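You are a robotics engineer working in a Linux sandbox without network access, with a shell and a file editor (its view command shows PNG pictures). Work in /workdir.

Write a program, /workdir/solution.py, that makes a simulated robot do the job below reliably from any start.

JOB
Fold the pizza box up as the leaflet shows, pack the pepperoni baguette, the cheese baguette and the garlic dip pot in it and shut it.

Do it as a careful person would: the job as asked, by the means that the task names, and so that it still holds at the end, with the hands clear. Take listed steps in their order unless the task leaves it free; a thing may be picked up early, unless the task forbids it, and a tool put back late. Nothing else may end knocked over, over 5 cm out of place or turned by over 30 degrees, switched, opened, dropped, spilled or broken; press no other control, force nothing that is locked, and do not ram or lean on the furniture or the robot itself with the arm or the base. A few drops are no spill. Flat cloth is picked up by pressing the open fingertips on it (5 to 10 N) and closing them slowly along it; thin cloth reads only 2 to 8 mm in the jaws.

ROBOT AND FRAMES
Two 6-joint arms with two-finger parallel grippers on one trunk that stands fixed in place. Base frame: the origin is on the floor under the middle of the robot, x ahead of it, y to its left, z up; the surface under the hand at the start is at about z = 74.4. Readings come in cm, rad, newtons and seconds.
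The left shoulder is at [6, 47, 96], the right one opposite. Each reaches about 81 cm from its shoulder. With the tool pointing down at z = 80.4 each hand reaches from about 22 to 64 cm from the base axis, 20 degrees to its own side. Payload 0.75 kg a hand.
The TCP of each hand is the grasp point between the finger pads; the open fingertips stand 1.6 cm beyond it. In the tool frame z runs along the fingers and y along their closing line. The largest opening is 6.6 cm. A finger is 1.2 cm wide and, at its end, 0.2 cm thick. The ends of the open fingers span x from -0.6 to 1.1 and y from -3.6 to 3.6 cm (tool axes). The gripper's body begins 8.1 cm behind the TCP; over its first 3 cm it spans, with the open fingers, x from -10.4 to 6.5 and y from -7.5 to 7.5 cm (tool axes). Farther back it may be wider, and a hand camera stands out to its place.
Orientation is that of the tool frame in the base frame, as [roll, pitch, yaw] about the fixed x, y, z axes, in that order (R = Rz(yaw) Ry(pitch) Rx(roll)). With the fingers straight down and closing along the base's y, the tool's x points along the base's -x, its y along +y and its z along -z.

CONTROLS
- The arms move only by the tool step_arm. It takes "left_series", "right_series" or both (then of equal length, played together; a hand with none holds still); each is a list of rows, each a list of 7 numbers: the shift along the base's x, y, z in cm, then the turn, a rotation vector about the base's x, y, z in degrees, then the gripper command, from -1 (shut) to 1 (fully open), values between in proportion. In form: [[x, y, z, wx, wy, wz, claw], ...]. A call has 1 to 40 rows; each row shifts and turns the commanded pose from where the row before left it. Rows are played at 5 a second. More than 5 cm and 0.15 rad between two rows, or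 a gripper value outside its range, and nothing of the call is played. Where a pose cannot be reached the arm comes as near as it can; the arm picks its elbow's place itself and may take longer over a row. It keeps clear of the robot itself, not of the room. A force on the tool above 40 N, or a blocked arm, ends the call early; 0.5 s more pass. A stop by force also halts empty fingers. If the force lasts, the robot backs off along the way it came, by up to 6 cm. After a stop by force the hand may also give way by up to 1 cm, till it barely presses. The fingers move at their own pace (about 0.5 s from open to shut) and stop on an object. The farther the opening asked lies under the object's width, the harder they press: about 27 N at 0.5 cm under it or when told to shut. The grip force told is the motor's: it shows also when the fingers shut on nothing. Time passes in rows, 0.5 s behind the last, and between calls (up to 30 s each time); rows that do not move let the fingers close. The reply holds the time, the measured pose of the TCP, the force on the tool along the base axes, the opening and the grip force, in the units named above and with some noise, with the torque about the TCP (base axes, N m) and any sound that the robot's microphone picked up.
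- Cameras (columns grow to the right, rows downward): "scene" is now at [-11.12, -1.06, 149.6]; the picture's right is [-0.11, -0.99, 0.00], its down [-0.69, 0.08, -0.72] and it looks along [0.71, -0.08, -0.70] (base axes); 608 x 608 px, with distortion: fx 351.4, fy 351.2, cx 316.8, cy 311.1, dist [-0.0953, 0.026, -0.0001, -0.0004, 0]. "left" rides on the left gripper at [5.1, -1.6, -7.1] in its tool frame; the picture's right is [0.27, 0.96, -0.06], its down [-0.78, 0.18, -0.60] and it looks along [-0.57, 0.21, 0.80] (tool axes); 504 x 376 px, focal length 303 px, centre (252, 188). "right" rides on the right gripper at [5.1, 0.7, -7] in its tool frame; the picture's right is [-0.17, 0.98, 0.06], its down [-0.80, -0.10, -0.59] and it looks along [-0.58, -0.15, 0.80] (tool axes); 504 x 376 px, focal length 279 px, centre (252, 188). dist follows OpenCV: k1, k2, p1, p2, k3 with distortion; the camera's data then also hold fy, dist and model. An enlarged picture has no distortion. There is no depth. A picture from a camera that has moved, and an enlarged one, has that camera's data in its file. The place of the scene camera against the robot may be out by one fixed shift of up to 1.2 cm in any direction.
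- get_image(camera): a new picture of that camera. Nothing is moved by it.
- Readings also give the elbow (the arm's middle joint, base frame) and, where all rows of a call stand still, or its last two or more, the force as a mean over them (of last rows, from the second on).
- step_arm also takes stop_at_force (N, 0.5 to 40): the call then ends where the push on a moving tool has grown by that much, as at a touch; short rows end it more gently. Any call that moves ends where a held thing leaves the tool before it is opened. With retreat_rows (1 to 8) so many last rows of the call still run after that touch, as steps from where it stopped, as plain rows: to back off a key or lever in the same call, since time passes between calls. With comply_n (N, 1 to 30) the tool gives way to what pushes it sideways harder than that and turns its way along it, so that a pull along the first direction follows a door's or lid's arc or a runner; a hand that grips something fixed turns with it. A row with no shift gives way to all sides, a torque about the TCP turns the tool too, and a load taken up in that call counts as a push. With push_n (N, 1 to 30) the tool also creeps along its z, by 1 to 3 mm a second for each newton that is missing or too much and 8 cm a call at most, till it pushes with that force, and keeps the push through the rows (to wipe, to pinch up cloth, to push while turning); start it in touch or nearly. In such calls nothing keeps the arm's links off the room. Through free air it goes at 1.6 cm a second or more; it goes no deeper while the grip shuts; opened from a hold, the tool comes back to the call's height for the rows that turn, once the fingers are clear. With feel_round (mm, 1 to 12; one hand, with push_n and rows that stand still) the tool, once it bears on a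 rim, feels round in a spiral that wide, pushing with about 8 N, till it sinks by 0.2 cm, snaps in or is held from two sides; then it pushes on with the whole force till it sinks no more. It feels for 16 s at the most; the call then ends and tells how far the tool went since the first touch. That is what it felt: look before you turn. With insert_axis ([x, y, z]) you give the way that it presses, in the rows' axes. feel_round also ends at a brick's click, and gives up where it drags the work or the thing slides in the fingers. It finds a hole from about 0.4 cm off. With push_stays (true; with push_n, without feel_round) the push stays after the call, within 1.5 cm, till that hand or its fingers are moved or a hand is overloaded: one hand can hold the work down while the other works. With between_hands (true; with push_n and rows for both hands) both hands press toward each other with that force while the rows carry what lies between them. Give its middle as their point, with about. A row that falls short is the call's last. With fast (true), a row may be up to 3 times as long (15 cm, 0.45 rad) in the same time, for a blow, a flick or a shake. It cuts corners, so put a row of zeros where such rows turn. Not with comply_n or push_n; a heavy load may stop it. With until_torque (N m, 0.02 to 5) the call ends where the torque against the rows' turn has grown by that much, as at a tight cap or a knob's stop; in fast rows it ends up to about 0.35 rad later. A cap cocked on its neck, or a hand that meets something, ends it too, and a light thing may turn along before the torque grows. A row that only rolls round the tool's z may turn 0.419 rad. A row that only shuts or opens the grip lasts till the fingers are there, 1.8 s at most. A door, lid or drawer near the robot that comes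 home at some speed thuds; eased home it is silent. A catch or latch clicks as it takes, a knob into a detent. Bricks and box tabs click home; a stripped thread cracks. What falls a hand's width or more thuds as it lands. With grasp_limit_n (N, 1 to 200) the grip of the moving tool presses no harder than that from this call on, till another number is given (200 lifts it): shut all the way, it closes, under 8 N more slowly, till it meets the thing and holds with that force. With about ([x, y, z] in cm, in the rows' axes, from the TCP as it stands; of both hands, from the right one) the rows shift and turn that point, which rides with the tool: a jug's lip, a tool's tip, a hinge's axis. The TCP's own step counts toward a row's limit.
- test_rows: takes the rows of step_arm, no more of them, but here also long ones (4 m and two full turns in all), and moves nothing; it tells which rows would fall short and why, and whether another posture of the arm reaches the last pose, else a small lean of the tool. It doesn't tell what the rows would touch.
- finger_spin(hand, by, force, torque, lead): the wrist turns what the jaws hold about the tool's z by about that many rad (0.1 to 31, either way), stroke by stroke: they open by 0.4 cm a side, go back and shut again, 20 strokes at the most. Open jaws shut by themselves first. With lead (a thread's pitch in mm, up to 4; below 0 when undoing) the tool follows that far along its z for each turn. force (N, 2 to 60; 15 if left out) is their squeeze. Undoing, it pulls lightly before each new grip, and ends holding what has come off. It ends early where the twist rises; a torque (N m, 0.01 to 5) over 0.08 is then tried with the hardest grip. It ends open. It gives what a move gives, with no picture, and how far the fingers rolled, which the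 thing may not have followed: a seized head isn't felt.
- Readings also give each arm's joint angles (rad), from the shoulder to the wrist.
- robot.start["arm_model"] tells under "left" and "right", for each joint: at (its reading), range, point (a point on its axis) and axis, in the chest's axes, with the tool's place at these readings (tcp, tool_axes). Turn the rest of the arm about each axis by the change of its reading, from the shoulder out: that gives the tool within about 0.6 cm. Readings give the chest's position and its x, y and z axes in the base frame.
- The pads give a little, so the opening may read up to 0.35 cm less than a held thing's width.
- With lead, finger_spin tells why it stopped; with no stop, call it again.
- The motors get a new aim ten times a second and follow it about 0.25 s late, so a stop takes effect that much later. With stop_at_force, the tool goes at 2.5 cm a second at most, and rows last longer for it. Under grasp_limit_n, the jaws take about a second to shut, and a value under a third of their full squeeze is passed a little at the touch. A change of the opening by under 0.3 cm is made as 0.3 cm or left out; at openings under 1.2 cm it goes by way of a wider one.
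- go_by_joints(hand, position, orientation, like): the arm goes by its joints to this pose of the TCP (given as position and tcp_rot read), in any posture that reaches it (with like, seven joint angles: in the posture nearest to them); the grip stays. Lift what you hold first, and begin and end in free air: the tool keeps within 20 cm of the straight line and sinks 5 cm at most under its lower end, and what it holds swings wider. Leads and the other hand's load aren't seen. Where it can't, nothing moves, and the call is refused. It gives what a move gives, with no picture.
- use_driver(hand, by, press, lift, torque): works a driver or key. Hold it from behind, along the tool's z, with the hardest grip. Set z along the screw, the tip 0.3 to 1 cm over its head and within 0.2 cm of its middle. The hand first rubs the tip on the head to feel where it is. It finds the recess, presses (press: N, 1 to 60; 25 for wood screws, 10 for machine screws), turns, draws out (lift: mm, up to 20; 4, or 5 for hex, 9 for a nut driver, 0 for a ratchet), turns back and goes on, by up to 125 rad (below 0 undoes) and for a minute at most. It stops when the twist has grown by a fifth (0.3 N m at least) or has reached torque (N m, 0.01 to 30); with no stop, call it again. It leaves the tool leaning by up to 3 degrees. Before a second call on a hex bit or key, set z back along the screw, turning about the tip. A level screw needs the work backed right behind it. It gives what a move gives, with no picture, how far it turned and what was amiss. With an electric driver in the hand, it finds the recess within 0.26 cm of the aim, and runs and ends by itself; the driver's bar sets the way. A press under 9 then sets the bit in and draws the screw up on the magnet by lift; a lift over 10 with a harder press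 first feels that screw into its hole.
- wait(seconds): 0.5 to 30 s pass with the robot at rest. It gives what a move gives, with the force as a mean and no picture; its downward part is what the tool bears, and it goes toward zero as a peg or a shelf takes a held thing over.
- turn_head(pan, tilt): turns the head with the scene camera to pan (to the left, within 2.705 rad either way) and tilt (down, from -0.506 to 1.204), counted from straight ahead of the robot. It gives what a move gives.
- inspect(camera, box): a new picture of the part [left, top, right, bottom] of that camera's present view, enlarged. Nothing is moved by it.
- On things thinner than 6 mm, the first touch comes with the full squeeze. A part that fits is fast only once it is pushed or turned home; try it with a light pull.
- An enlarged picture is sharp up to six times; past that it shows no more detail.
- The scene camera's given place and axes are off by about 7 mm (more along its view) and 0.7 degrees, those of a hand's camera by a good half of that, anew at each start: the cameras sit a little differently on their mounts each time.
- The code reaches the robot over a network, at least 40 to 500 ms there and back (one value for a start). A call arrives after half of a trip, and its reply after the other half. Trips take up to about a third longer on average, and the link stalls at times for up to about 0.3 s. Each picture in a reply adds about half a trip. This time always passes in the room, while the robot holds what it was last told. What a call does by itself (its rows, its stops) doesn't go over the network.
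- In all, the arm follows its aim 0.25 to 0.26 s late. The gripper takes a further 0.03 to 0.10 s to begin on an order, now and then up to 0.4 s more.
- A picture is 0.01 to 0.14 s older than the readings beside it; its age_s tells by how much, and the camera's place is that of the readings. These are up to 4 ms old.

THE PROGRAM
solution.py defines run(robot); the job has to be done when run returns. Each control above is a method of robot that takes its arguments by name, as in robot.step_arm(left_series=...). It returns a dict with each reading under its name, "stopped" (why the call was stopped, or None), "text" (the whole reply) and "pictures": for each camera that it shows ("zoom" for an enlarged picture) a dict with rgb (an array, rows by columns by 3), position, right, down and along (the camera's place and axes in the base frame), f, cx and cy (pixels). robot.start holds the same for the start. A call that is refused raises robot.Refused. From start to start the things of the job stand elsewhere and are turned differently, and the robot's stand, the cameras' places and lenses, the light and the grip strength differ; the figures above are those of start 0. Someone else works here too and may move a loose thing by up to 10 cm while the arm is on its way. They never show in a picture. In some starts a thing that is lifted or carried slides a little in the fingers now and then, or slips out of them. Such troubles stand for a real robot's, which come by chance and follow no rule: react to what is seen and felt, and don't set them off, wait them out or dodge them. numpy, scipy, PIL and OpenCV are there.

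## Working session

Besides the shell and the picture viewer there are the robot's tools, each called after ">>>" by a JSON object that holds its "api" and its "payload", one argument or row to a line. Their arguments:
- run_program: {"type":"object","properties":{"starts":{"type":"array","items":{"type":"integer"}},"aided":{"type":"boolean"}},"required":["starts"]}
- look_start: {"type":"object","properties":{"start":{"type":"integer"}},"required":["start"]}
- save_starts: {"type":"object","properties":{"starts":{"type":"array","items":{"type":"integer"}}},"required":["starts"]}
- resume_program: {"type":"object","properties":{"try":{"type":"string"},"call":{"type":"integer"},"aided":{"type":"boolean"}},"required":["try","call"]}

Start 0 reads:
time: 0.0
left_position: [28.71, 1.0, 94.79]
left_tcp_rot: [3.128, -0.007, 3.136]
left_contact_force: [0.0, -0.1, 0.6]
left_ft_torque: [0.04, 0.03, -0.04]
left_grip_width: 6.59
left_gripper_force: 0.0
left_joint angles: [1.112, 0.595, 0.0, 1.066, 0.002, 1.496, 1.105]
left_elbow: [15.61, 27.49, 117.49]
right_position: [32.38, -38.51, 98.84]
right_tcp_rot: [-3.136, -0.01, -3.142]
right_contact_force: [-0.1, -0.3, 1.2]
right_ft_torque: [0.0, 0.01, 0.0]
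right_grip_width: 6.59
right_gripper_force: 0.1
right_joint angles: [0.312, -0.23, 0.0, 2.061, -0.002, 1.323, 0.311]
right_elbow: [5.01, -47.29, 126.61]
chest position: [-0.0, 0.0, 96.0]
chest axes: [[1.0, 0.0, 0.0], [0.0, 1.0, 0.0], [0.0, 0.0, 1.0]]
head pan, tilt: [-0.11, 0.773]
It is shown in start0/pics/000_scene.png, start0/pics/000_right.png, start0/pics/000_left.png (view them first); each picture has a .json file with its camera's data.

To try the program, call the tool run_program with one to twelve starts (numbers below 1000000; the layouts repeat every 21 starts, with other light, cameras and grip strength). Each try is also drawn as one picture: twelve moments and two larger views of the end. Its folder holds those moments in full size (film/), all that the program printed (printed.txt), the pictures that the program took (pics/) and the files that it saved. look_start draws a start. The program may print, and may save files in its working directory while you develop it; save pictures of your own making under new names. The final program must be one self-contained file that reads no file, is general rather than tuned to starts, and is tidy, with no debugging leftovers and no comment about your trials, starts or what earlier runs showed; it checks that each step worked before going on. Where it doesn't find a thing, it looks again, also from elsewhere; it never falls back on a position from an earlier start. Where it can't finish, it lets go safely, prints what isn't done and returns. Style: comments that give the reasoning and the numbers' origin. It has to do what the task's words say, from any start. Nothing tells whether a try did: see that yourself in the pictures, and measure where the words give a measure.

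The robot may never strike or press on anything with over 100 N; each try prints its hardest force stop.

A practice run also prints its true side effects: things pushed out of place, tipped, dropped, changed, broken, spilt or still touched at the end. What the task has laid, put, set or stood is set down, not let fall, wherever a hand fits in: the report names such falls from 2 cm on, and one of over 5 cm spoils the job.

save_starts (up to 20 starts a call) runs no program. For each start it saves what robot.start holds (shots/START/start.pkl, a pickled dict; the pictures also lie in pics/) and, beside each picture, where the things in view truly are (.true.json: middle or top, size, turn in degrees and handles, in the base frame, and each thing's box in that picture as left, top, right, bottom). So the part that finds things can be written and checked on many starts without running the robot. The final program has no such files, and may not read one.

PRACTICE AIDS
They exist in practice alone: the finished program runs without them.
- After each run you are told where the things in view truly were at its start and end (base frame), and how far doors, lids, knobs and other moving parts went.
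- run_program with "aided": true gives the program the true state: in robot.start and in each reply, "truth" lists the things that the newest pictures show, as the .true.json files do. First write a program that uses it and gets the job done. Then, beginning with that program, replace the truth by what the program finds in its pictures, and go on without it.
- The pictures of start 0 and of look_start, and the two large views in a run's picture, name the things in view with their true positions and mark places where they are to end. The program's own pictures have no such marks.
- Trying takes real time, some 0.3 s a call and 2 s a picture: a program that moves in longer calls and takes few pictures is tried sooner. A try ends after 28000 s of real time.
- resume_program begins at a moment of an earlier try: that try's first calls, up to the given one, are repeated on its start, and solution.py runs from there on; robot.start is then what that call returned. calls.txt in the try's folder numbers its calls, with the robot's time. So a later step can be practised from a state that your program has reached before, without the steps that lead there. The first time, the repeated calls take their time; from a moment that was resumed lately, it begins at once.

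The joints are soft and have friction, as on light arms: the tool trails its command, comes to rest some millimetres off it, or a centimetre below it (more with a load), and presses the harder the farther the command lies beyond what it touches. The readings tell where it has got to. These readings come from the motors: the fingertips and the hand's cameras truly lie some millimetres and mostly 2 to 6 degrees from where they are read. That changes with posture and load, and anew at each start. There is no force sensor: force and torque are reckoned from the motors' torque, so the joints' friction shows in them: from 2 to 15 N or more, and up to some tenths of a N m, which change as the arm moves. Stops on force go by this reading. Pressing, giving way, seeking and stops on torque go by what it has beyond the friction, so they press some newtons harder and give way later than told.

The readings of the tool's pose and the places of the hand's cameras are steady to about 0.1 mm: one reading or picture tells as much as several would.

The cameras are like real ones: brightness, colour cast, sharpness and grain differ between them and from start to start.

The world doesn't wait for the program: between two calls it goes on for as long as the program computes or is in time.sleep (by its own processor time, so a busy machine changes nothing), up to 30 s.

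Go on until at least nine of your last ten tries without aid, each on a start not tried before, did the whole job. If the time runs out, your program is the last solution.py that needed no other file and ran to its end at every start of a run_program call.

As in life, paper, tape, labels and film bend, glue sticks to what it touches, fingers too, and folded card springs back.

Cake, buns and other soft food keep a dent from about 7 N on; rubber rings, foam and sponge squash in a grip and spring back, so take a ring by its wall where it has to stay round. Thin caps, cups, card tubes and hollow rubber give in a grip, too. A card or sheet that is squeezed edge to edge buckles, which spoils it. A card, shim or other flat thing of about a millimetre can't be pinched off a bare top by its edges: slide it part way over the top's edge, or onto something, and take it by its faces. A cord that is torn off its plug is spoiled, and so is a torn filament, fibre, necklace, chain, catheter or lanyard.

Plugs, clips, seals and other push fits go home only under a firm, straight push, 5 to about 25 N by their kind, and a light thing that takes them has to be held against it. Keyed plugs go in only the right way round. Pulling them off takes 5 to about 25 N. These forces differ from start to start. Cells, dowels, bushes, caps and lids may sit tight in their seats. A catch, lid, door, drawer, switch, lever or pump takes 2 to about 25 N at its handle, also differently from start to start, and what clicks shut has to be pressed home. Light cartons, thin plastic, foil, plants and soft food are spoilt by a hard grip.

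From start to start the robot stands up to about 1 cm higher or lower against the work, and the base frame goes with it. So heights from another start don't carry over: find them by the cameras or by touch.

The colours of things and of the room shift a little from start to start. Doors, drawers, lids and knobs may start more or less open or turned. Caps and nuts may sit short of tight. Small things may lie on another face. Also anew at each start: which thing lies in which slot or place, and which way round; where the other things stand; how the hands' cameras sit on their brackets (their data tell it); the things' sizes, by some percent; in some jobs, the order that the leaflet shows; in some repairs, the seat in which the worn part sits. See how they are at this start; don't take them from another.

```bash
cd /workdir; ls -laR . | head -50; cat start0/pics/*.json; nproc; free -g; python3 -c "import cv2, scipy, numpy; print(cv2.__version__, scipy.__version__, numpy.__version__)"
```

```text
.:
total 16
drwxr-xr-x  4 agent agent 4096 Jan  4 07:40 .
drwxr-xr-x 22 root  root  4096 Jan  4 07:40 ..
drwxr-xr-x  2 agent agent 4096 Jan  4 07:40 pics
drwxr-xr-x  3 agent agent 4096 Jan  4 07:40 start0

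./pics:
total 8
drwxr-xr-x 2 agent agent 4096 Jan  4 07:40 .
drwxr-xr-x 4 agent agent 4096 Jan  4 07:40 ..

./start0:
total 12
drwxr-xr-x 3 agent agent 4096 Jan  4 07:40 .
drwxr-xr-x 4 agent agent 4096 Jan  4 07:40 ..
drwxr-xr-x 2 agent agent 4096 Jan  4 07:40 pics

./start0/pics:
total 1044
drwxr-xr-x 2 agent agent   4096 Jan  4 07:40 .
drwxr-xr-x 3 agent agent   4096 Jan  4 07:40 ..
-rw-r--r-- 1 agent agent    195 Jan  1  1970 000_left.json
-rw-r--r-- 1 agent agent 261566 Jan  1  1970 000_left.png
-rw-r--r-- 1 agent agent    198 Jan  1  1970 000_right.json
-rw-r--r-- 1 agent agent 266853 Jan  1  1970 000_right.png
-rw-r--r-- 1 agent agent    276 Jan  1  1970 000_scene.json
-rw-r--r-- 1 agent agent 514240 Jan  1  1970 000_scene.png
{"position": [23.65, -0.8, 101.95], "right": [-0.2699, 0.9598, 0.0772], "down": [0.7824, 0.1719, 0.5985], "along": [0.5612, 0.2219, -0.7973], "f": 303.3, "cx": 252.0, "cy": 188.0, "age_s": 0.043}{"position": [27.3, -37.78, 105.84], "right": [0.1683, 0.9837, -0.0631], "down": [0.8035, -0.0999, 0.5867], "along": [0.5709, -0.1494, -0.8073], "f": 279.0, "cx": 252.0, "cy": 188.0, "age_s": 0.037}{"position": [-11.12, -1.06, 149.6], "right": [-0.1101, -0.9939, 0.0], "down": [-0.6936, 0.0769, -0.7162], "along": [0.7119, -0.0789, -0.6979], "f": 351.4, "cx": 316.8, "cy": 311.1, "fy": 351.2, "dist": [-0.0953, 0.026, -0.0001, -0.0004, 0], "model": "radial", "age_s": 0.047}2
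               total        used        free      shared  buff/cache   available
Mem:               3           0           3           0           0           3
Swap:              0           0           0
4.12.0 1.16.1 2.3.5
```

View /workdir/start0/pics/000_scene.png

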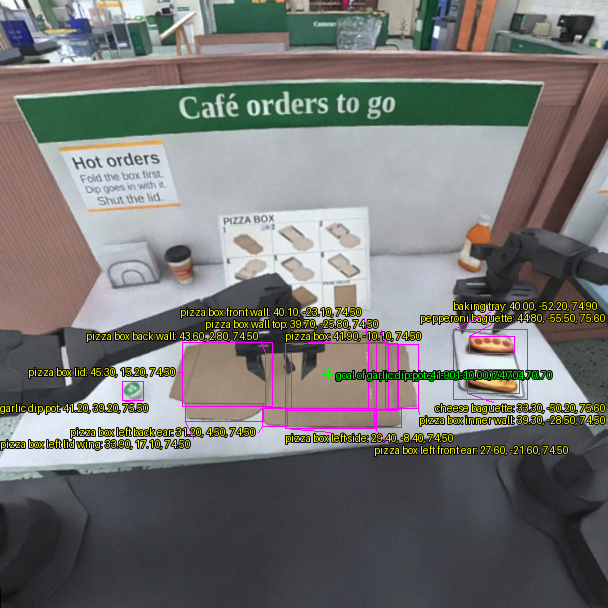

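View /workdir/start0/pics/000_right.png

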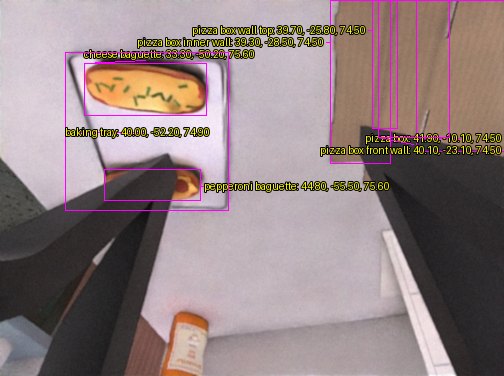

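View /workdir/start0/pics/000_left.png

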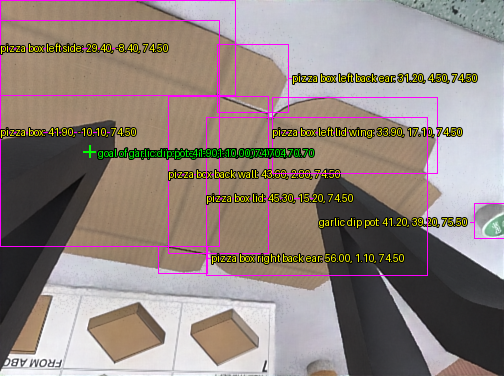

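>>> {"api": "save_starts", "payload": {
  "starts": [0,1,2,3,4,5,6,7,8,9,10,11,12,13,14,15,16,17,18,19]
}}

```text
shots/0: start.pkl, pics/000_scene.true.json, pics/000_right.true.json, pics/000_left.true.json
shots/1: start.pkl, pics/000_scene.true.json, pics/000_right.true.json, pics/000_left.true.json
shots/2: start.pkl, pics/000_scene.true.json, pics/000_right.true.json, pics/000_left.true.json
shots/3: start.pkl, pics/000_scene.true.json, pics/000_right.true.json, pics/000_left.true.json
shots/4: start.pkl, pics/000_scene.true.json, pics/000_right.true.json, pics/000_left.true.json
shots/5: start.pkl, pics/000_scene.true.json, pics/000_right.true.json, pics/000_left.true.json
shots/6: start.pkl, pics/000_scene.true.json, pics/000_right.true.json, pics/000_left.true.json
shots/7: start.pkl, pics/000_scene.true.json, pics/000_right.true.json, pics/000_left.true.json
shots/8: start.pkl, pics/000_scene.true.json, pics/000_right.true.json, pics/000_left.true.json
shots/9: start.pkl, pics/000_scene.true.json, pics/000_right.true.json, pics/000_left.true.json
shots/10: start.pkl, pics/000_scene.true.json, pics/000_right.true.json, pics/000_left.true.json
shots/11: start.pkl, pics/000_scene.true.json, pics/000_right.true.json, pics/000_left.true.json
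shots/12: start.pkl, pics/000_scene.true.json, pics/000_right.true.json, pics/000_left.true.json
shots/13: start.pkl, pics/000_scene.true.json, pics/000_right.true.json, pics/000_left.true.json
shots/14: start.pkl, pics/000_scene.true.json, pics/000_right.true.json, pics/000_left.true.json
shots/15: start.pkl, pics/000_scene.true.json, pics/000_right.true.json, pics/000_left.true.json
shots/16: start.pkl, pics/000_scene.true.json, pics/000_right.true.json, pics/000_left.true.json
shots/17: start.pkl, pics/000_scene.true.json, pics/000_right.true.json, pics/000_left.true.json
shots/18: start.pkl, pics/000_scene.true.json, pics/000_right.true.json, pics/000_left.true.json
shots/19: start.pkl, pics/000_scene.true.json, pics/000_right.true.json, pics/000_left.true.json
```

```bash
cd /workdir; ls shots/0 shots/0/pics; cat shots/0/pics/*scene.true.json
```

```text
shots/0:
pics
start.pkl

shots/0/pics:
000_left.json
000_left.png
000_left.true.json
000_right.json
000_right.png
000_right.true.json
000_scene.json
000_scene.png
000_scene.true.json
{"time_s": 0.0, "things": [{"name": "pizza box", "centre": [41.9, -10.1, 74.5], "size": [20.3, 21.3, 0.3], "yaw": -8.0, "tilt": 0, "foot_top_z": [74.4, 74.7], "box": [285, 343, 376, 410]}, {"name": "pepperoni baguette", "centre": [44.8, -55.5, 75.6], "size": [12.4, 4.8, 1.7], "yaw": -104.0, "tilt": 0, "foot_top_z": [74.8, 76.4], "box": [469, 336, 514, 353]}, {"name": "pizza box inside", "top": [41.9, -10.0, 74.7], "size": [17.6, 17.6], "yaw": -8.0}, {"name": "cheese baguette", "centre": [33.3, -50.2, 75.6], "size": [12.4, 4.8, 1.7], "yaw": -112.0, "tilt": 0, "foot_top_z": [74.8, 76.4], "box": [467, 369, 519, 393]}, {"name": "garlic dip pot", "centre": [41.2, 39.2, 75.5], "size": [4.6, 4.6, 2.3], "yaw": -126.0, "tilt": 0, "foot_top_z":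 [74.4, 76.7], "box": [122, 381, 143, 400]}, {"name": "pizza box left back ear", "centre": [31.2, 4.5, 74.5], "handles": [[32.4, 6.4, 74.5]], "moves": "turns", "axis": [0.99, -0.14, 0.0], "pivot": [30.7, 1.8, 74.5], "now": 0.0, "shut_open": [90.0, 0.0], "box": [262, 408, 287, 426]}, {"name": "pizza box left side", "centre": [29.4, -8.4, 74.5], "moves": "turns", "axis": [0.14, 0.99, 0.0], "pivot": [31.8, -8.8, 74.5], "now": 0.0, "shut_open": [90.0, 0.0], "box": [285, 408, 376, 428]}, {"name": "pizza box back wall", "centre": [43.6, 2.8, 74.5], "moves": "turns", "axis": [0.99, -0.14, 0.0], "pivot": [43.3, 0.4, 74.5], "now": -0.0, "shut_open": [90.0, 0.0], "box": [265, 353, 291, 408]}, {"name": "pizza box left lid wing", "centre": [33.9, 17.1, 74.5], "handles": [[32.7, 18.4, 74.5]], "moves": "turns", "axis": [0.14, 0.99, 0.0], "pivot": [35.7, 16.6, 74.5], "now": 0.0, "shut_open": [90.0, 0.0], "box": [185, 403, 263, 421]}, {"name": "pizza box inner wall", "centre": [39.3, -28.5, 74.5], "handles": [[39.1, -30.0, 74.5]], "moves": "turns", "axis": [-0.99, 0.14, 0.0], "pivot": [39.7, -26.1, 74.5], "now": 0.0, "shut_open": [90.0, 0.0], "box": [388, 344, 418, 408]}, {"name": "pizza box wall top", "centre": [39.7, -25.8, 74.5], "moves": "turns", "axis": [-0.99, 0.14, 0.0], "pivot": [39.8, -25.5, 74.5], "now": 0.0, "shut_open": [90.0, 0.0], "box": [385, 344, 398, 408]}, {"name": "baking tray", "centre": [40.0, -52.2, 74.9], "size": [16.4, 20.6, 0.9], "yaw": 73.0, "tilt": 0, "foot_top_z": [74.4, 75.3], "box": [453, 329, 527, 399]}, {"name": "pizza box front wall", "centre": [40.1, -23.1, 74.5], "moves": "turns", "axis": [-0.99, 0.14, 0.0], "pivot": [40.4, -20.7, 74.5], "now": -0.0, "shut_open": [90.0, 0.0], "box": [368, 343, 397, 410]}, {"name": "pizza box lid", "centre": [45.3, 15.2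, 74.5], "moves": "turns", "axis": [0.99, -0.14, 0.0], "pivot": [43.9, 5.2, 74.5], "now": 0.0, "shut_open": [90.0, 0.0], "box": [182, 342, 272, 406]}, {"name": "pizza box left front ear", "centre": [27.6, -21.6, 74.5], "handles": [[28.3, -23.9, 74.5]], "moves": "turns", "axis": [-0.99, 0.14, 0.0], "pivot": [27.9, -18.7, 74.5], "now": -0.0, "shut_open": [90.0, 0.0], "box": [374, 409, 401, 427]}, {"name": "pizza box right back ear", "centre": [56.0, 1.1, 74.5], "handles": [[55.9, 3.1, 74.5]], "moves": "turns", "axis": [0.99, -0.14, 0.0], "pivot": [55.8, -1.6, 74.5], "now": 0.0, "shut_open": [90.0, 0.0]}]}
```

```bash
cd /workdir; cat > /tmp/sum.py <<'E'
import json,glob,pickle
for s in range(20):
    T={}
    for c in ['scene','left','right']:
        for t in json.load(open(f'shots/{s}/pics/000_{c}.true.json'))['things']: T[t['name']]=t
    st=pickle.load(open(f'shots/{s}/start.pkl','rb'))
    print(s, st['left_position'], st['right_position'])
    for n in ['pizza box','pizza box lid','pepperoni baguette','cheese baguette','garlic dip pot','baking tray']:
        t=T.get(n)
        if t: print('   ',n,t['centre'],t.get('size'),t.get('yaw'),t.get('foot_top_z'))
print(st.keys()); print(st['text']); print(json.dumps(st['arm_model']))
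print(list(T))
E
python3 /tmp/sum.py
python3 - <<'E'
from PIL import Image
ims=[Image.open(f'/workdir/shots/{s}/pics/000_scene.png').crop((0,170,608,500)) for s in range(12)]
W=Image.new('RGB',(608*3,330*4))
for i,m in enumerate(ims): W.paste(m,(608*(i%3),330*(i//3)))
W.save('/tmp/m.png')
E
```

```text
0 [28.71, 1.0, 94.79] [32.38, -38.51, 98.84]
    pizza box [41.9, -10.1, 74.5] [20.3, 21.3, 0.3] -8.0 [74.4, 74.7]
    pizza box lid [45.3, 15.2, 74.5] None None None
    pepperoni baguette [44.8, -55.5, 75.6] [12.4, 4.8, 1.7] -104.0 [74.8, 76.4]
    cheese baguette [33.3, -50.2, 75.6] [12.4, 4.8, 1.7] -112.0 [74.8, 76.4]
    garlic dip pot [41.2, 39.2, 75.5] [4.6, 4.6, 2.3] -126.0 [74.4, 76.7]
    baking tray [40.0, -52.2, 74.9] [16.4, 20.6, 0.9] 73.0 [74.4, 75.3]
1 [28.67, -1.78, 93.51] [34.47, -33.05, 103.68]
    pizza box [38.3, -14.1, 73.2] [20.3, 21.3, 0.3] 24.0 [73.1, 73.4]
    pizza box lid [27.7, 9.2, 73.2] None None None
    pepperoni baguette [51.7, -44.0, 74.3] [13.4, 5.1, 1.7] -9.0 [73.5, 75.2]
    cheese baguette [50.6, -52.5, 74.3] [13.4, 5.1, 1.7] -166.0 [73.5, 75.2]
    garlic dip pot [34.8, 40.7, 74.3] [5.0, 5.0, 2.5] -45.0 [73.1, 75.6]
2 [28.83, -0.02, 104.0] [35.07, -45.34, 97.22]
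    pizza box [42.3, -15.3, 74.6] [20.3, 21.3, 0.3] 3.0 [74.5, 74.8]
    pizza box lid [41.0, 10.2, 74.6] None None None
    pepperoni baguette [29.9, -47.8, 75.7] [12.1, 4.6, 1.7] 60.0 [74.8, 76.6]
    cheese baguette [33.3, -55.1, 75.7] [12.1, 4.6, 1.7] 27.0 [74.8, 76.6]
    garlic dip pot [49.1, 30.0, 75.7] [5.0, 5.0, 2.4] 46.0 [74.5, 76.8]
    baking tray [31.5, -50.9, 74.9] [16.6, 18.6, 0.9] -135.0 [74.5, 75.4]
3 [28.5, -3.17, 97.79] [35.24, -42.65, 100.14]
    pizza box [35.0, -20.2, 74.5] [20.3, 21.3, 0.3] 5.0 [74.4, 74.7]
    pizza box lid [32.9, 5.3, 74.5] None None None
    pepperoni baguette [37.1, -57.1, 75.7] [12.6, 4.8, 1.8] -161.0 [74.8, 76.6]
    cheese baguette [36.1, -48.7, 75.7] [12.6, 4.8, 1.8] 3.0 [74.8, 76.6]
    garlic dip pot [36.5, 31.4, 75.7] [4.6, 4.6, 2.6] -71.0 [74.4, 77.0]
    baking tray [39.0, -53.1, 74.9] [17.7, 20.8, 0.9] 3.0 [74.4, 75.3]
4 [27.82, 7.65, 107.69] [31.2, -16.6, 106.95]
    pizza box [41.2, -0.6, 75.1] [20.3, 21.3, 0.3] 10.0 [75.0, 75.3]
    pizza box lid [36.6, 24.6, 75.1] None None None
    pepperoni baguette [50.9, -42.4, 76.2] [12.8, 4.9, 1.7] 73.0 [75.4, 77.0]
    cheese baguette [42.6, -44.5, 76.2] [12.8, 4.9, 1.7] -102.0 [75.4, 77.0]
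    garlic dip pot [34.7, 45.5, 76.1] [5.1, 5.1, 2.3] -174.0 [75.0, 77.2]
5 [34.98, 3.42, 100.44] [33.71, -33.67, 100.16]
    pizza box [41.1, -12.3, 73.5] [20.3, 21.3, 0.3] -11.0 [73.4, 73.7]
    pizza box lid [46.2, 12.8, 73.5] None None None
    pepperoni baguette [44.3, -58.4, 74.8] [13.6, 5.2, 1.9] 144.0 [73.8, 75.7]
    cheese baguette [47.3, -50.9, 74.8] [13.6, 5.2, 1.9] 131.0 [73.8, 75.7]
    garlic dip pot [54.2, 44.6, 74.7] [5.2, 5.2, 2.6] -139.0 [73.4, 76.0]
6 [35.03, 3.46, 96.82] [40.99, -42.89, 104.56]
    pizza box [49.4, -14.2, 74.5] [20.3, 21.3, 0.3] 3.0 [74.3, 74.6]
    pizza box lid [47.9, 11.4, 74.5] None None None
    pepperoni baguette [47.4, -46.4, 75.7] [13.2, 5.1, 1.9] 11.0 [74.7, 76.6]
    cheese baguette [52.2, -53.0, 75.7] [13.2, 5.1, 1.9] -159.0 [74.7, 76.7]
    garlic dip pot [53.8, 34.8, 75.5] [4.8, 4.8, 2.3] -149.0 [74.3, 76.7]
    baking tray [48.4, -49.8, 74.8] [16.2, 21.2, 1.0] -153.0 [74.3, 75.3]
7 [33.93, 9.54, 100.16] [35.97, -21.01, 99.76]
    pizza box [44.0, -5.6, 74.3] [20.3, 21.3, 0.3] 34.0 [74.2, 74.5]
    pizza box lid [29.7, 15.7, 74.3] None None None
    pepperoni baguette [52.1, -36.6, 75.4] [12.9, 5.0, 1.7] -149.0 [74.5, 76.3]
    cheese baguette [52.5, -46.8, 75.4] [12.9, 5.0, 1.7] 11.0 [74.5, 76.3]
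    garlic dip pot [32.9, 46.6, 75.4] [4.6, 4.6, 2.5] 112.0 [74.2, 76.7]
8 [34.68, 6.06, 97.38] [39.95, -26.49, 105.51]
    pizza box [46.3, -7.0, 75.1] [20.3, 21.3, 0.3] 5.0 [74.9, 75.2]
    pizza box lid [44.2, 18.6, 75.1] None None None
    pepperoni baguette [57.2, -37.8, 76.2] [13.5, 5.2, 1.7] -140.0 [75.3, 77.0]
    cheese baguette [62.1, -42.6, 76.2] [13.5, 5.2, 1.7] -146.0 [75.3, 77.0]
    garlic dip pot [22.3, 38.7, 76.1] [4.6, 4.6, 2.3] 11.0 [74.9, 77.2]
9 [34.37, 7.51, 99.26] [37.05, -19.2, 103.3]
    pizza box [42.9, -2.8, 74.4] [20.3, 21.3, 0.3] 1.0 [74.2, 74.5]
    pizza box lid [42.4, 22.9, 74.4] None None None
    pepperoni baguette [55.3, -37.5, 75.6] [12.6, 4.9, 1.9] 64.0 [74.7, 76.6]
    cheese baguette [58.1, -49.3, 75.6] [12.6, 4.9, 1.9] -127.0 [74.7, 76.6]
    garlic dip pot [58.8, 42.0, 75.4] [5.1, 5.1, 2.3] 92.0 [74.2, 76.6]
10 [28.14, 6.58, 106.4] [38.9, -26.28, 100.27]
    pizza box [45.2, -4.6, 73.3] [20.3, 21.3, 0.3] 18.0 [73.2, 73.5]
    pizza box lid [37.2, 19.8, 73.3] None None None
    pepperoni baguette [44.7, -43.3, 74.5] [12.1, 4.6, 1.9] 118.0 [73.6, 75.4]
    cheese baguette [35.7, -47.9, 74.5] [12.1, 4.6, 1.9] 71.0 [73.6, 75.4]
    garlic dip pot [56.7, 35.1, 74.5] [5.2, 5.2, 2.5] -134.0 [73.2, 75.7]
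    baking tray [39.9, -46.0, 73.7] [16.9, 20.5, 1.0] -66.0 [73.2, 74.2]
11 [28.87, 0.08, 105.85] [33.23, -38.67, 105.41]
    pizza box [36.1, -9.1, 73.5] [20.3, 21.3, 0.3] -15.0 [73.3, 73.6]
    pizza box lid [42.6, 15.7, 73.5] None None None
    pepperoni baguette [33.3, -46.5, 74.6] [13.7, 5.3, 1.7] -25.0 [73.7, 75.4]
    cheese baguette [35.2, -39.5, 74.6] [13.7, 5.3, 1.7] 163.0 [73.7, 75.5]
    garlic dip pot [27.7, 20.2, 74.5] [4.6, 4.6, 2.3] 157.0 [73.3, 75.7]
    baking tray [34.1, -44.2, 73.8] [16.2, 20.3, 1.0] -32.0 [73.3, 74.4]
12 [27.38, 9.22, 106.01] [28.7, -75.22, 100.0]
    pizza box [47.2, -3.8, 74.8] [20.3, 21.3, 0.3] 19.0 [74.6, 74.9]
    pizza box lid [38.7, 20.3, 74.8] None None None
    pepperoni baguette [67.8, -46.6, 75.9] [12.9, 5.0, 1.8] -21.0 [75.0, 76.8]
    cheese baguette [71.6, -35.5, 75.9] [12.9, 5.0, 1.8] 156.0 [75.0, 76.8]
    garlic dip pot [38.3, 47.2, 75.9] [4.8, 4.8, 2.6] -109.0 [74.6, 77.2]
13 [34.94, 4.66, 99.21] [35.99, -34.02, 105.85]
    pizza box [42.5, -9.9, 73.4] [20.3, 21.3, 0.3] 30.0 [73.3, 73.6]
    pizza box lid [29.8, 12.4, 73.4] None None None
    pepperoni baguette [43.2, -41.0, 74.6] [13.1, 5.1, 1.8] 31.0 [73.7, 75.4]
    cheese baguette [49.6, -48.3, 74.6] [13.1, 5.1, 1.8] 55.0 [73.7, 75.4]
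    garlic dip pot [35.3, 44.9, 74.6] [4.6, 4.6, 2.5] 150.0 [73.3, 75.8]
    baking tray [45.3, -44.9, 73.8] [17.5, 18.5, 1.0] 58.0 [73.3, 74.3]
14 [34.27, 7.99, 97.88] [36.52, -20.16, 101.93]
    pizza box [37.2, 8.2, 74.7] [20.3, 21.3, 0.3] -162.0 [74.6, 74.9]
    pizza box lid [45.1, -16.2, 74.7] None None None
    pepperoni baguette [66.4, -46.8, 75.9] [12.1, 4.7, 1.7] 28.0 [75.0, 76.7]
    cheese baguette [59.7, -43.6, 75.9] [12.1, 4.7, 1.7] -131.0 [75.0, 76.7]
    garlic dip pot [35.5, 35.4, 75.8] [4.7, 4.7, 2.4] 77.0 [74.6, 77.0]
15 [33.9, 9.48, 100.92] [35.14, -22.62, 104.78]
    pizza box [48.6, -1.0, 73.4] [20.3, 21.3, 0.3] 13.0 [73.2, 73.5]
    pizza box lid [42.6, 23.9, 73.4] None None None
    pepperoni baguette [50.9, -32.6, 74.6] [12.8, 4.9, 1.9] 112.0 [73.6, 75.5]
    cheese baguette [58.5, -40.2, 74.6] [12.8, 4.9, 1.9] -139.0 [73.6, 75.5]
    garlic dip pot [64.2, 43.2, 74.4] [4.5, 4.5, 2.3] -44.0 [73.2, 75.5]
16 [28.67, 1.86, 103.82] [39.0, -32.64, 105.43]
    pizza box [47.1, -10.6, 74.4] [20.3, 21.3, 0.3] 2.0 [74.3, 74.6]
    pizza box lid [46.1, 15.0, 74.4] None None None
    pepperoni baguette [36.9, -42.8, 75.6] [13.2, 5.1, 1.9] 71.0 [74.6, 76.6]
    cheese baguette [45.4, -47.7, 75.6] [13.2, 5.1, 1.9] 33.0 [74.6, 76.6]
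    garlic dip pot [62.5, 28.5, 75.5] [4.7, 4.7, 2.5] -72.0 [74.3, 76.8]
    baking tray [41.5, -46.5, 74.7] [17.1, 18.5, 1.0] -108.0 [74.3, 75.2]
17 [34.37, 7.53, 103.53] [46.13, -33.94, 99.45]
    pizza box [37.5, -6.8, 73.4] [20.3, 21.3, 0.3] 32.0 [73.2, 73.5]
    pizza box lid [23.9, 14.9, 73.4] None None None
    pepperoni baguette [58.6, -43.0, 74.5] [13.5, 5.2, 1.7] 100.0 [73.7, 75.4]
    cheese baguette [67.6, -46.7, 74.5] [13.5, 5.2, 1.7] -129.0 [73.7, 75.4]
    garlic dip pot [38.7, 40.4, 74.5] [4.6, 4.6, 2.6] 98.0 [73.2, 75.8]
    baking tray [62.6, -44.4, 73.8] [16.4, 21.1, 1.1] 61.0 [73.2, 74.3]
18 [35.09, 2.17, 95.26] [37.4, -40.01, 103.51]
    pizza box [37.5, -13.2, 75.1] [20.3, 21.3, 0.3] -6.0 [74.9, 75.2]
    pizza box lid [40.2, 12.2, 75.1] None None None
    pepperoni baguette [43.4, -45.2, 76.2] [13.6, 5.2, 1.8] 6.0 [75.3, 77.1]
    cheese baguette [48.0, -53.7, 76.2] [13.6, 5.2, 1.8] 16.0 [75.3, 77.1]
    garlic dip pot [54.5, 24.2, 76.2] [4.9, 4.9, 2.5] 171.0 [74.9, 77.4]
19 [32.95, 12.83, 105.04] [36.96, -19.28, 102.42]
    pizza box [45.2, 3.4, 74.8] [20.3, 21.3, 0.3] 3.0 [74.6, 74.9]
    pizza box lid [44.0, 29.0, 74.8] None None None
    pepperoni baguette [59.9, -44.6, 75.9] [13.5, 5.2, 1.7] 176.0 [75.0, 76.7]
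    cheese baguette [62.7, -37.8, 75.9] [13.5, 5.2, 1.7] 3.0 [75.0, 76.7]
    garlic dip pot [27.0, 43.1, 75.8] [5.0, 5.0, 2.2] 91.0 [74.6, 76.9]
dict_keys(['stopped', 'text', 'time', 'left_position', 'left_tcp_rot', 'left_contact_force', 'left_ft_torque', 'left_grip_width', 'left_gripper_force', 'left_joint angles', 'left_elbow', 'right_position', 'right_tcp_rot', 'right_contact_force', 'right_ft_torque', 'right_grip_width', 'right_gripper_force', 'right_joint angles', 'right_elbow', 'chest position', 'chest axes', 'head pan, tilt', 'pictures', 'arm_model'])
time: 0.0
left_position: [32.95, 12.83, 105.04]
left_tcp_rot: [3.128, -0.01, 3.14]
left_contact_force: [0.2, 0.1, -0.3]
left_ft_torque: [0.02, 0.03, 0.04]
left_grip_width: 6.6
left_gripper_force: 0.2
left_joint angles: [0.904, 0.276, 0.0, 1.236, 0.0, 1.648, 0.901]
left_elbow: [14.6, 36.09, 123.19]
right_position: [36.96, -19.28, 102.42]
right_tcp_rot: [-3.131, -0.012, -3.136]
right_contact_force: [0.0, -0.6, 0.5]
right_ft_torque: [-0.03, 0.0, -0.02]
right_grip_width: 6.6
right_gripper_force: 0.1
right_joint angles: [0.73, 0.204, 0.0, 1.426, 0.002, 1.527, 0.724]
right_elbow: [14.87, -39.09, 124.21]
chest position: [-0.01, -0.01, 96.0]
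chest axes: [[1.0, 0.0002, 0.0], [-0.0002, 1.0, 0.0], [0.0, 0.0, 1.0]]
head pan, tilt: [0.031, 1.091]
{"left": {"at": [0.90391, 0.27629, 0.0, 1.23499, -0.00052, 1.64777, 0.90059], "range": [[-3.05433, 3.05433], [-1.81514, 1.22173], [0.0, 0.0], [0.03491, 3.10669], [-3.05433, 3.05433], [-1.8326, 2.19911], [-3.05433, 3.05433]], "point": [[6.0, 47.0, -4.81], [6.0, 47.0, 0.0], [6.0, 47.0, 0.0], [14.61, 36.07, 27.24], [26.96, 20.38, 28.43], [33.13, 12.54, 29.02], [33.02, 12.69, 18.55]], "axis": [[0.0, 0.0, -1.0], [0.7857, 0.6186, 0.0], [0.0, 0.0, 0.0], [0.7857, 0.6186, 0.0], [-0.6175, 0.7843, -0.0594], [0.7857, 0.6186, 0.0005], [0.0104, -0.0141, 0.9998]], "slides": [false, false, false, false, false, false, false], "tcp": [32.93, 12.82, 9.05], "tool_axes": [[-1.0, 0.0024, 0.0097], [0.0025, 0.9999, 0.014], [-0.0096, 0.0141, -0.9999]]}, "right": {"at": [0.72955, 0.2042, 0.0, 1.42611, 0.00105, 1.52699, 0.72449], "range": [[-3.05433, 3.05433], [-1.81514, 1.22173], [0.0, 0.0], [0.03491, 3.10669], [-3.05433, 3.05433], [-1.8326, 2.19911], [-3.05433, 3.05433]], "point": [[6.0, -47.0, -4.8], [6.0, -47.0, 0.0], [6.0, -47.0, 0.0], [14.88, -39.06, 28.17], [29.76, -25.75, 26.98], [37.2, -19.1, 26.39], [37.07, -19.2, 15.91]], "axis": [[0.0, 0.0, 1.0], [-0.6666, 0.7454, 0.0], [0.0, 0.0, 0.0], [-0.6666, 0.7454, 0.0], [0.7441, 0.6654, -0.0594], [-0.6666, 0.7455, 0.001], [-0.0123, -0.0097, -0.9999]], "slides": [false, false, false, false, false, false, false], "tcp": [36.97, -19.29, 6.42], "tool_axes": [[-0.9999, -0.0042, 0.0115], [-0.0044, 0.9999, -0.0096], [-0.0115, -0.0097, -0.9999]]}}
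['pizza box', 'pepperoni baguette', 'pizza box inside', 'cheese baguette', 'garlic dip pot', 'pizza box left front ear', 'pizza box inner wall', 'pizza box wall top', 'pizza box left back ear', 'pizza box front wall', 'pizza box left side', 'pizza box back wall', 'pizza box left lid wing', 'pizza box lid', 'pizza box right front ear', 'pizza box right back ear']
```

View /tmp/m.png

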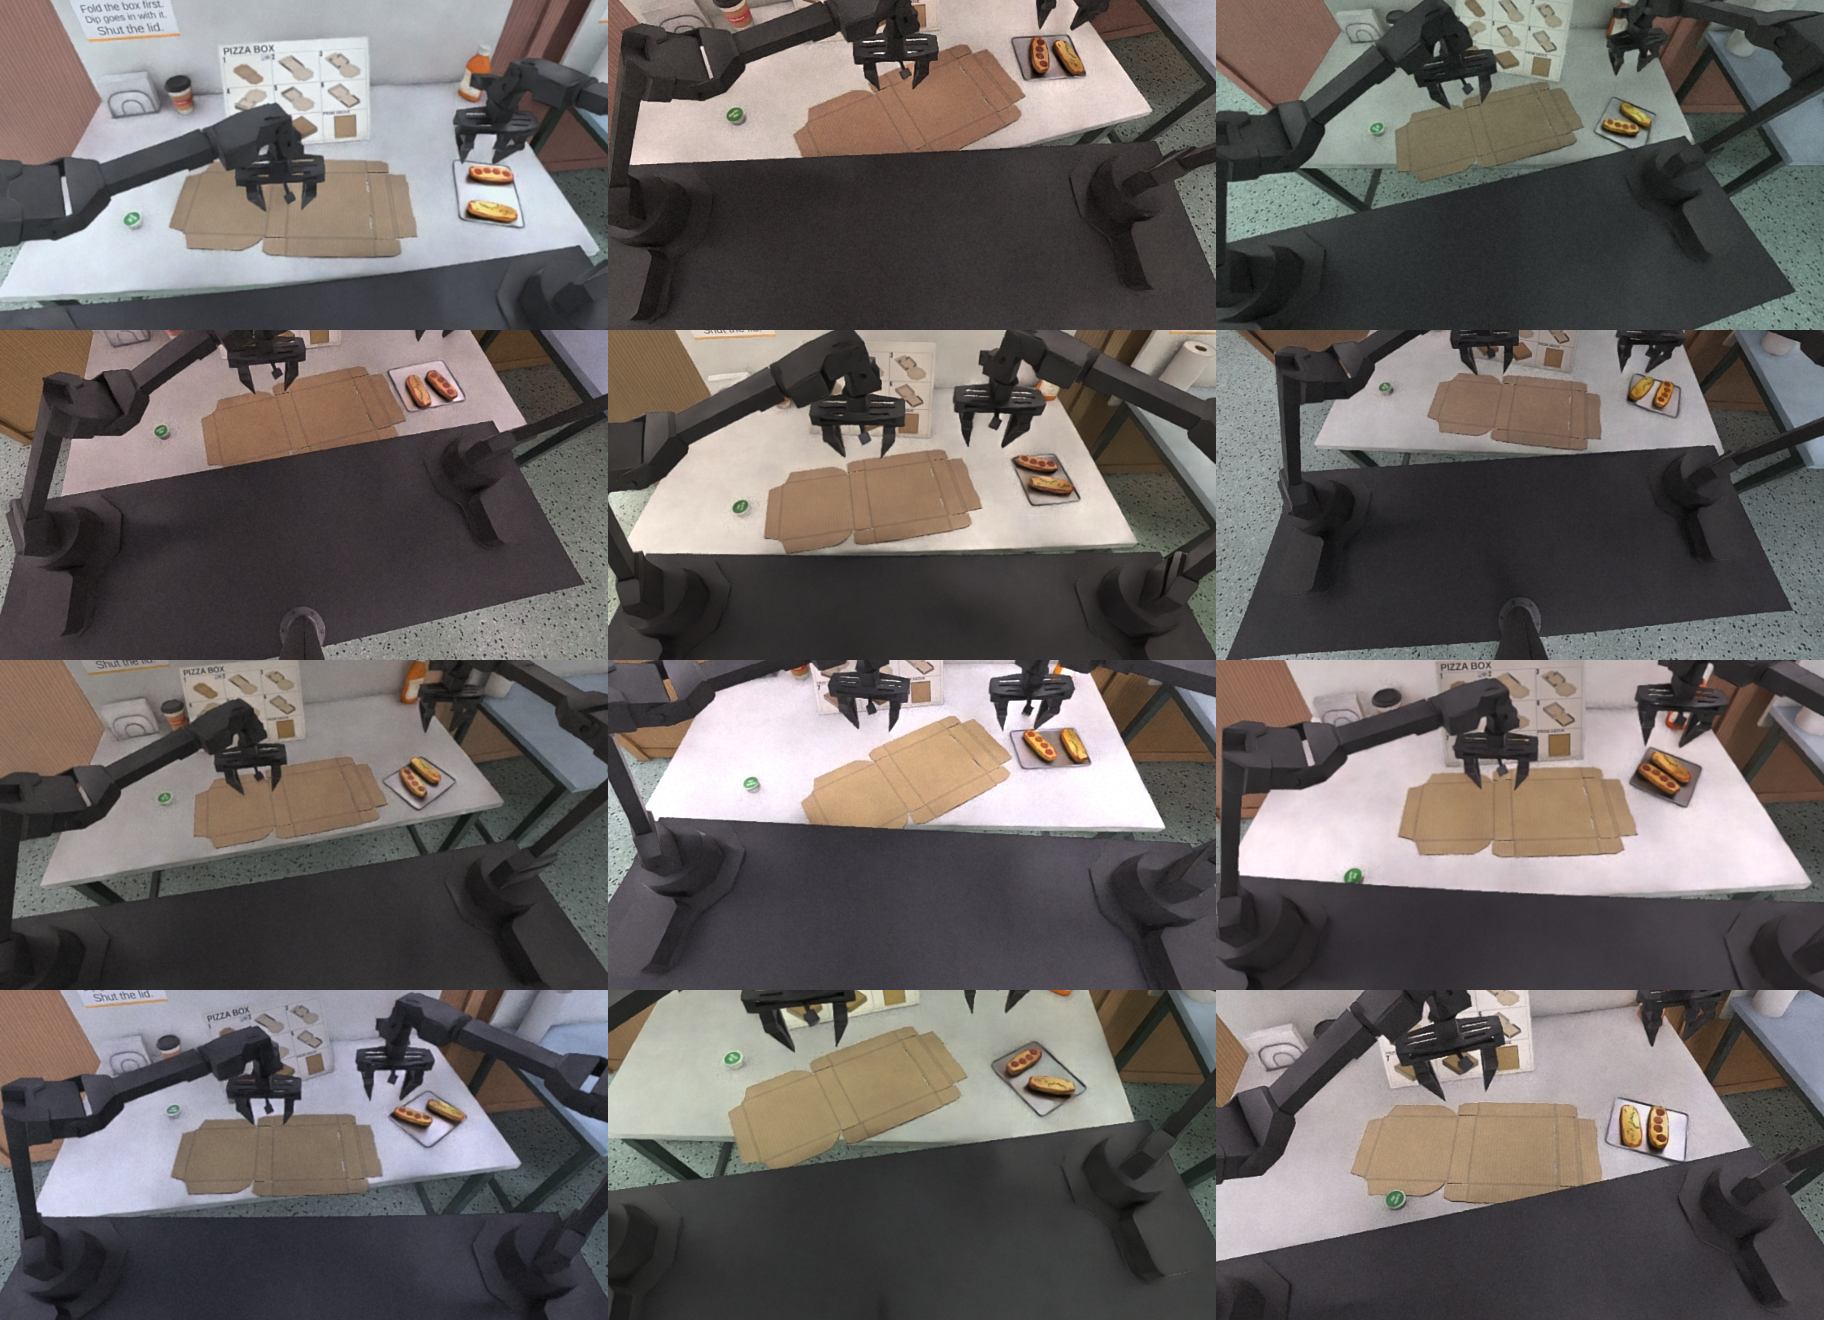

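```bash
cd /workdir; cat > solution.py <<'E'
import numpy as np, json
def run(robot):
    r=robot.step_arm(left_series=[[0,4,1,0,0,0,1]]*10, right_series=[[0,-1,0.5,0,0,0,1]]*10)
    print(r['text']); print(list(r['pictures']))
    print(json.dumps(r.get('truth')))
    r=robot.get_image(camera='scene')
    print(json.dumps(r.get('truth')))
    for b in ([210,195,380,325],[215,205,295,260],[290,200,375,260],[215,250,295,320],[290,250,375,320],[160,300,430,450],[320,320,430,440],[160,320,290,440],[50,130,190,220]):
        r=robot.inspect(camera='scene',box=b)
        print(r['text'])
E
```

```text
(no output)
```

>>> {"api": "run_program", "payload": {
  "starts": [0],
  "aided": true
}}

```text
start 0: the program ran to its end; ended at 10 s after 11 calls; force stops 0; side effects: none; picture: runs/002_start0/film.png
truly, at the start (base frame, cm): pizza box middle [41.9, -10.1, 74.5], turned -8.0 degrees; pepperoni baguette middle [44.8, -55.5, 75.6], turned -104.0 degrees; pizza box inside top [41.9, -10.0, 74.7], turned -8.0 degrees; cheese baguette middle [33.3, -50.2, 75.6], turned -112.0 degrees; garlic dip pot middle [41.2, 39.2, 75.5], turned -126.0 degrees; pizza box left back ear middle [31.2, 4.5, 74.5], turned to 0.0 degrees (shut 90.0, open 0.0); pizza box left side middle [29.4, -8.4, 74.5], turned to 0.0 degrees (shut 90.0, open 0.0); pizza box back wall middle [43.6, 2.8, 74.5], turned to -0.0 degrees (shut 90.0, open 0.0); pizza box left lid wing middle [33.9, 17.1, 74.5], turned to 0.0 degrees (shut 90.0, open 0.0); pizza box inner wall middle [39.3, -28.5, 74.5], turned to 0.0 degrees (shut 90.0, open 0.0); pizza box wall top middle [39.7, -25.8, 74.5], turned to 0.0 degrees (shut 90.0, open 0.0); baking tray middle [40.0, -52.2, 74.9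], turned 73.0 degrees; pizza box front wall middle [40.1, -23.1, 74.5], turned to -0.0 degrees (shut 90.0, open 0.0); pizza box lid middle [45.3, 15.2, 74.5], turned to 0.0 degrees (shut 90.0, open 0.0); pizza box left front ear middle [27.6, -21.6, 74.5], turned to -0.0 degrees (shut 90.0, open 0.0); pizza box right back ear middle [56.0, 1.1, 74.5], turned to 0.0 degrees (shut 90.0, open 0.0)
truly, at the end (base frame, cm): pizza box middle [41.9, -10.1, 74.5], turned -8.0 degrees; pepperoni baguette middle [44.8, -55.5, 75.6], turned -104.0 degrees; pizza box inside top [41.9, -10.0, 74.7], turned -8.0 degrees; cheese baguette middle [33.3, -50.2, 75.6], turned -112.0 degrees; garlic dip pot middle [41.2, 39.2, 75.5], turned -126.0 degrees; baking tray middle [40.0, -52.2, 74.9], turned 73.0 degrees; pizza box inner wall middle [39.3, -28.5, 74.5], turned to 0.0 degrees (shut 90.0, open 0.0); pizza box wall top middle [39.7, -25.8, 74.5], turned to 0.0 degrees (shut 90.0, open 0.0); pizza box lid flap middle [47.0, 27.2, 74.5], turned to 0.0 degrees (shut 90.0, open 0.0); pizza box front wall middle [40.1, -23.1, 74.5], turned to -0.0 degrees (shut 90.0, open 0.0); pizza box left lid wing middle [33.9, 17.1, 74.5], turned to 0.0 degrees (shut 90.0, open 0.0); pizza box left front ear middle [27.6, -21.6, 74.5], turned to -0.0 degrees (shut 90.0, open 0.0); pizza box right front ear middle [52.5, -25.0, 74.5], turned to -0.0 degrees (shut 90.0, open 0.0); pizza box lid middle [45.3, 15.2, 74.5], turned to 0.0 degrees (shut 90.0, open 0.0)
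truly, parts that move: pizza box left back ear turns from 90 (shut) to 0 (open) degrees: 0 at the start, 0 to 0 on the way, 0 at the end; pizza box left side turns from 90 (shut) to 0 (open) degrees: 0 at the start, 0 to 0 on the way, 0 at the end; pizza box back wall turns from 90 (shut) to 0 (open) degrees: -0 at the start, -0 to -0 on the way, -0 at the end; pizza box left lid wing turns from 90 (shut) to 0 (open) degrees: 0 at the start, 0 to 0 on the way, 0 at the end; pizza box inner wall turns from 90 (shut) to 0 (open) degrees: 0 at the start, 0 to 0 on the way, 0 at the end; pizza box wall top turns from 90 (shut) to 0 (open) degrees: 0 at the start, 0 to 0 on the way, 0 at the end; pizza box front wall turns from 90 (shut) to 0 (open) degrees: -0 at the start, -0 to -0 on the way, -0 at the end; pizza box lid turns from 90 (shut) to 0 (open) degrees: 0 at the start, 0 to 0 on the way, 0 at the end
 box inside", "top": [41.9, -10.0, 74.7], "size": [17.6, 17.6], "yaw": -8.0}, {"name": "cheese baguette", "centre": [33.3, -50.2, 75.6], "size": [12.4, 4.8, 1.7], "yaw": -112.0, "tilt": 0, "foot_top_z": [74.8, 76.4]}, {"name": "garlic dip pot", "centre": [41.2, 39.2, 75.5], "size": [4.6, 4.6, 2.3], "yaw": -126.0, "tilt": 0, "foot_top_z": [74.4, 76.7]}, {"name": "baking tray", "centre": [40.0, -52.2, 74.9], "size": [16.4, 20.6, 0.9], "yaw": 73.0, "tilt": 0, "foot_top_z": [74.4, 75.3]}, {"name": "pizza box inner wall", "centre": [39.3, -28.5, 74.5], "handles": [[39.1, -30.0, 74.5]], "moves": "turns", "axis": [-0.99, 0.14, 0.0], "pivot": [39.7, -26.1, 74.5], "now": 0.0, "shut_open": [90.0, 0.0]}, {"name": "pizza box wall top", "centre": [39.7, -25.8, 74.5], "moves": "turns", "axis": [-0.99, 0.14, 0.0], "pivot": [39.8, -25.5, 74.5], "now": 0.0, "shut_open": [90.0, 0.0]},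 {"name": "pizza box lid flap", "centre": [47.0, 27.2, 74.5], "handles": [[47.1, 28.5, 74.5]], "moves": "turns", "axis": [0.99, -0.14, 0.0], "pivot": [46.7, 25.3, 74.5], "now": 0.0, "shut_open": [90.0, 0.0]}, {"name": "pizza box front wall", "centre": [40.1, -23.1, 74.5], "moves": "turns", "axis": [-0.99, 0.14, 0.0], "pivot": [40.4, -20.7, 74.5], "now": -0.0, "shut_open": [90.0, 0.0]}, {"name": "pizza box left lid wing", "centre": [33.9, 17.1, 74.5], "handles": [[32.7, 18.4, 74.5]], "moves": "turns", "axis": [0.14, 0.99, 0.0], "pivot": [35.7, 16.6, 74.5], "now": 0.0, "shut_open": [90.0, 0.0]}, {"name": "pizza box left front ear", "centre": [27.6, -21.6, 74.5], "handles": [[28.3, -23.9, 74.5]], "moves": "turns", "axis": [-0.99, 0.14, 0.0], "pivot": [27.9, -18.7, 74.5], "now": -0.0, "shut_open": [90.0, 0.0]}, {"name": "pizza box right front ear", "centre": [52.5, -25.0, 74.5], "handles": [[51.8, -27.2, 74.5]], "moves": "turns", "axis": [-0.99, 0.14, 0.0], "pivot": [53.0, -22.1, 74.5], "now": -0.0, "shut_open": [90.0, 0.0]}, {"name": "pizza box lid", "centre": [45.3, 15.2, 74.5], "moves": "turns", "axis": [0.99, -0.14, 0.0], "pivot": [43.9, 5.2, 74.5], "now": 0.0, "shut_open": [90.0, 0.0]}]
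3.52 times; it has an f, cx and cy of its own
7.46 times; it has an f, cx and cy of its own
7.07 times; it has an f, cx and cy of its own
7.50 times; it has an f, cx and cy of its own
7.12 times; it has an f, cx and cy of its own
2.19 times; it has an f, cx and cy of its own
4.94 times; it has an f, cx and cy of its own
4.51 times; it has an f, cx and cy of its own
3.88 times; it has an f, cx and cy of its own
```

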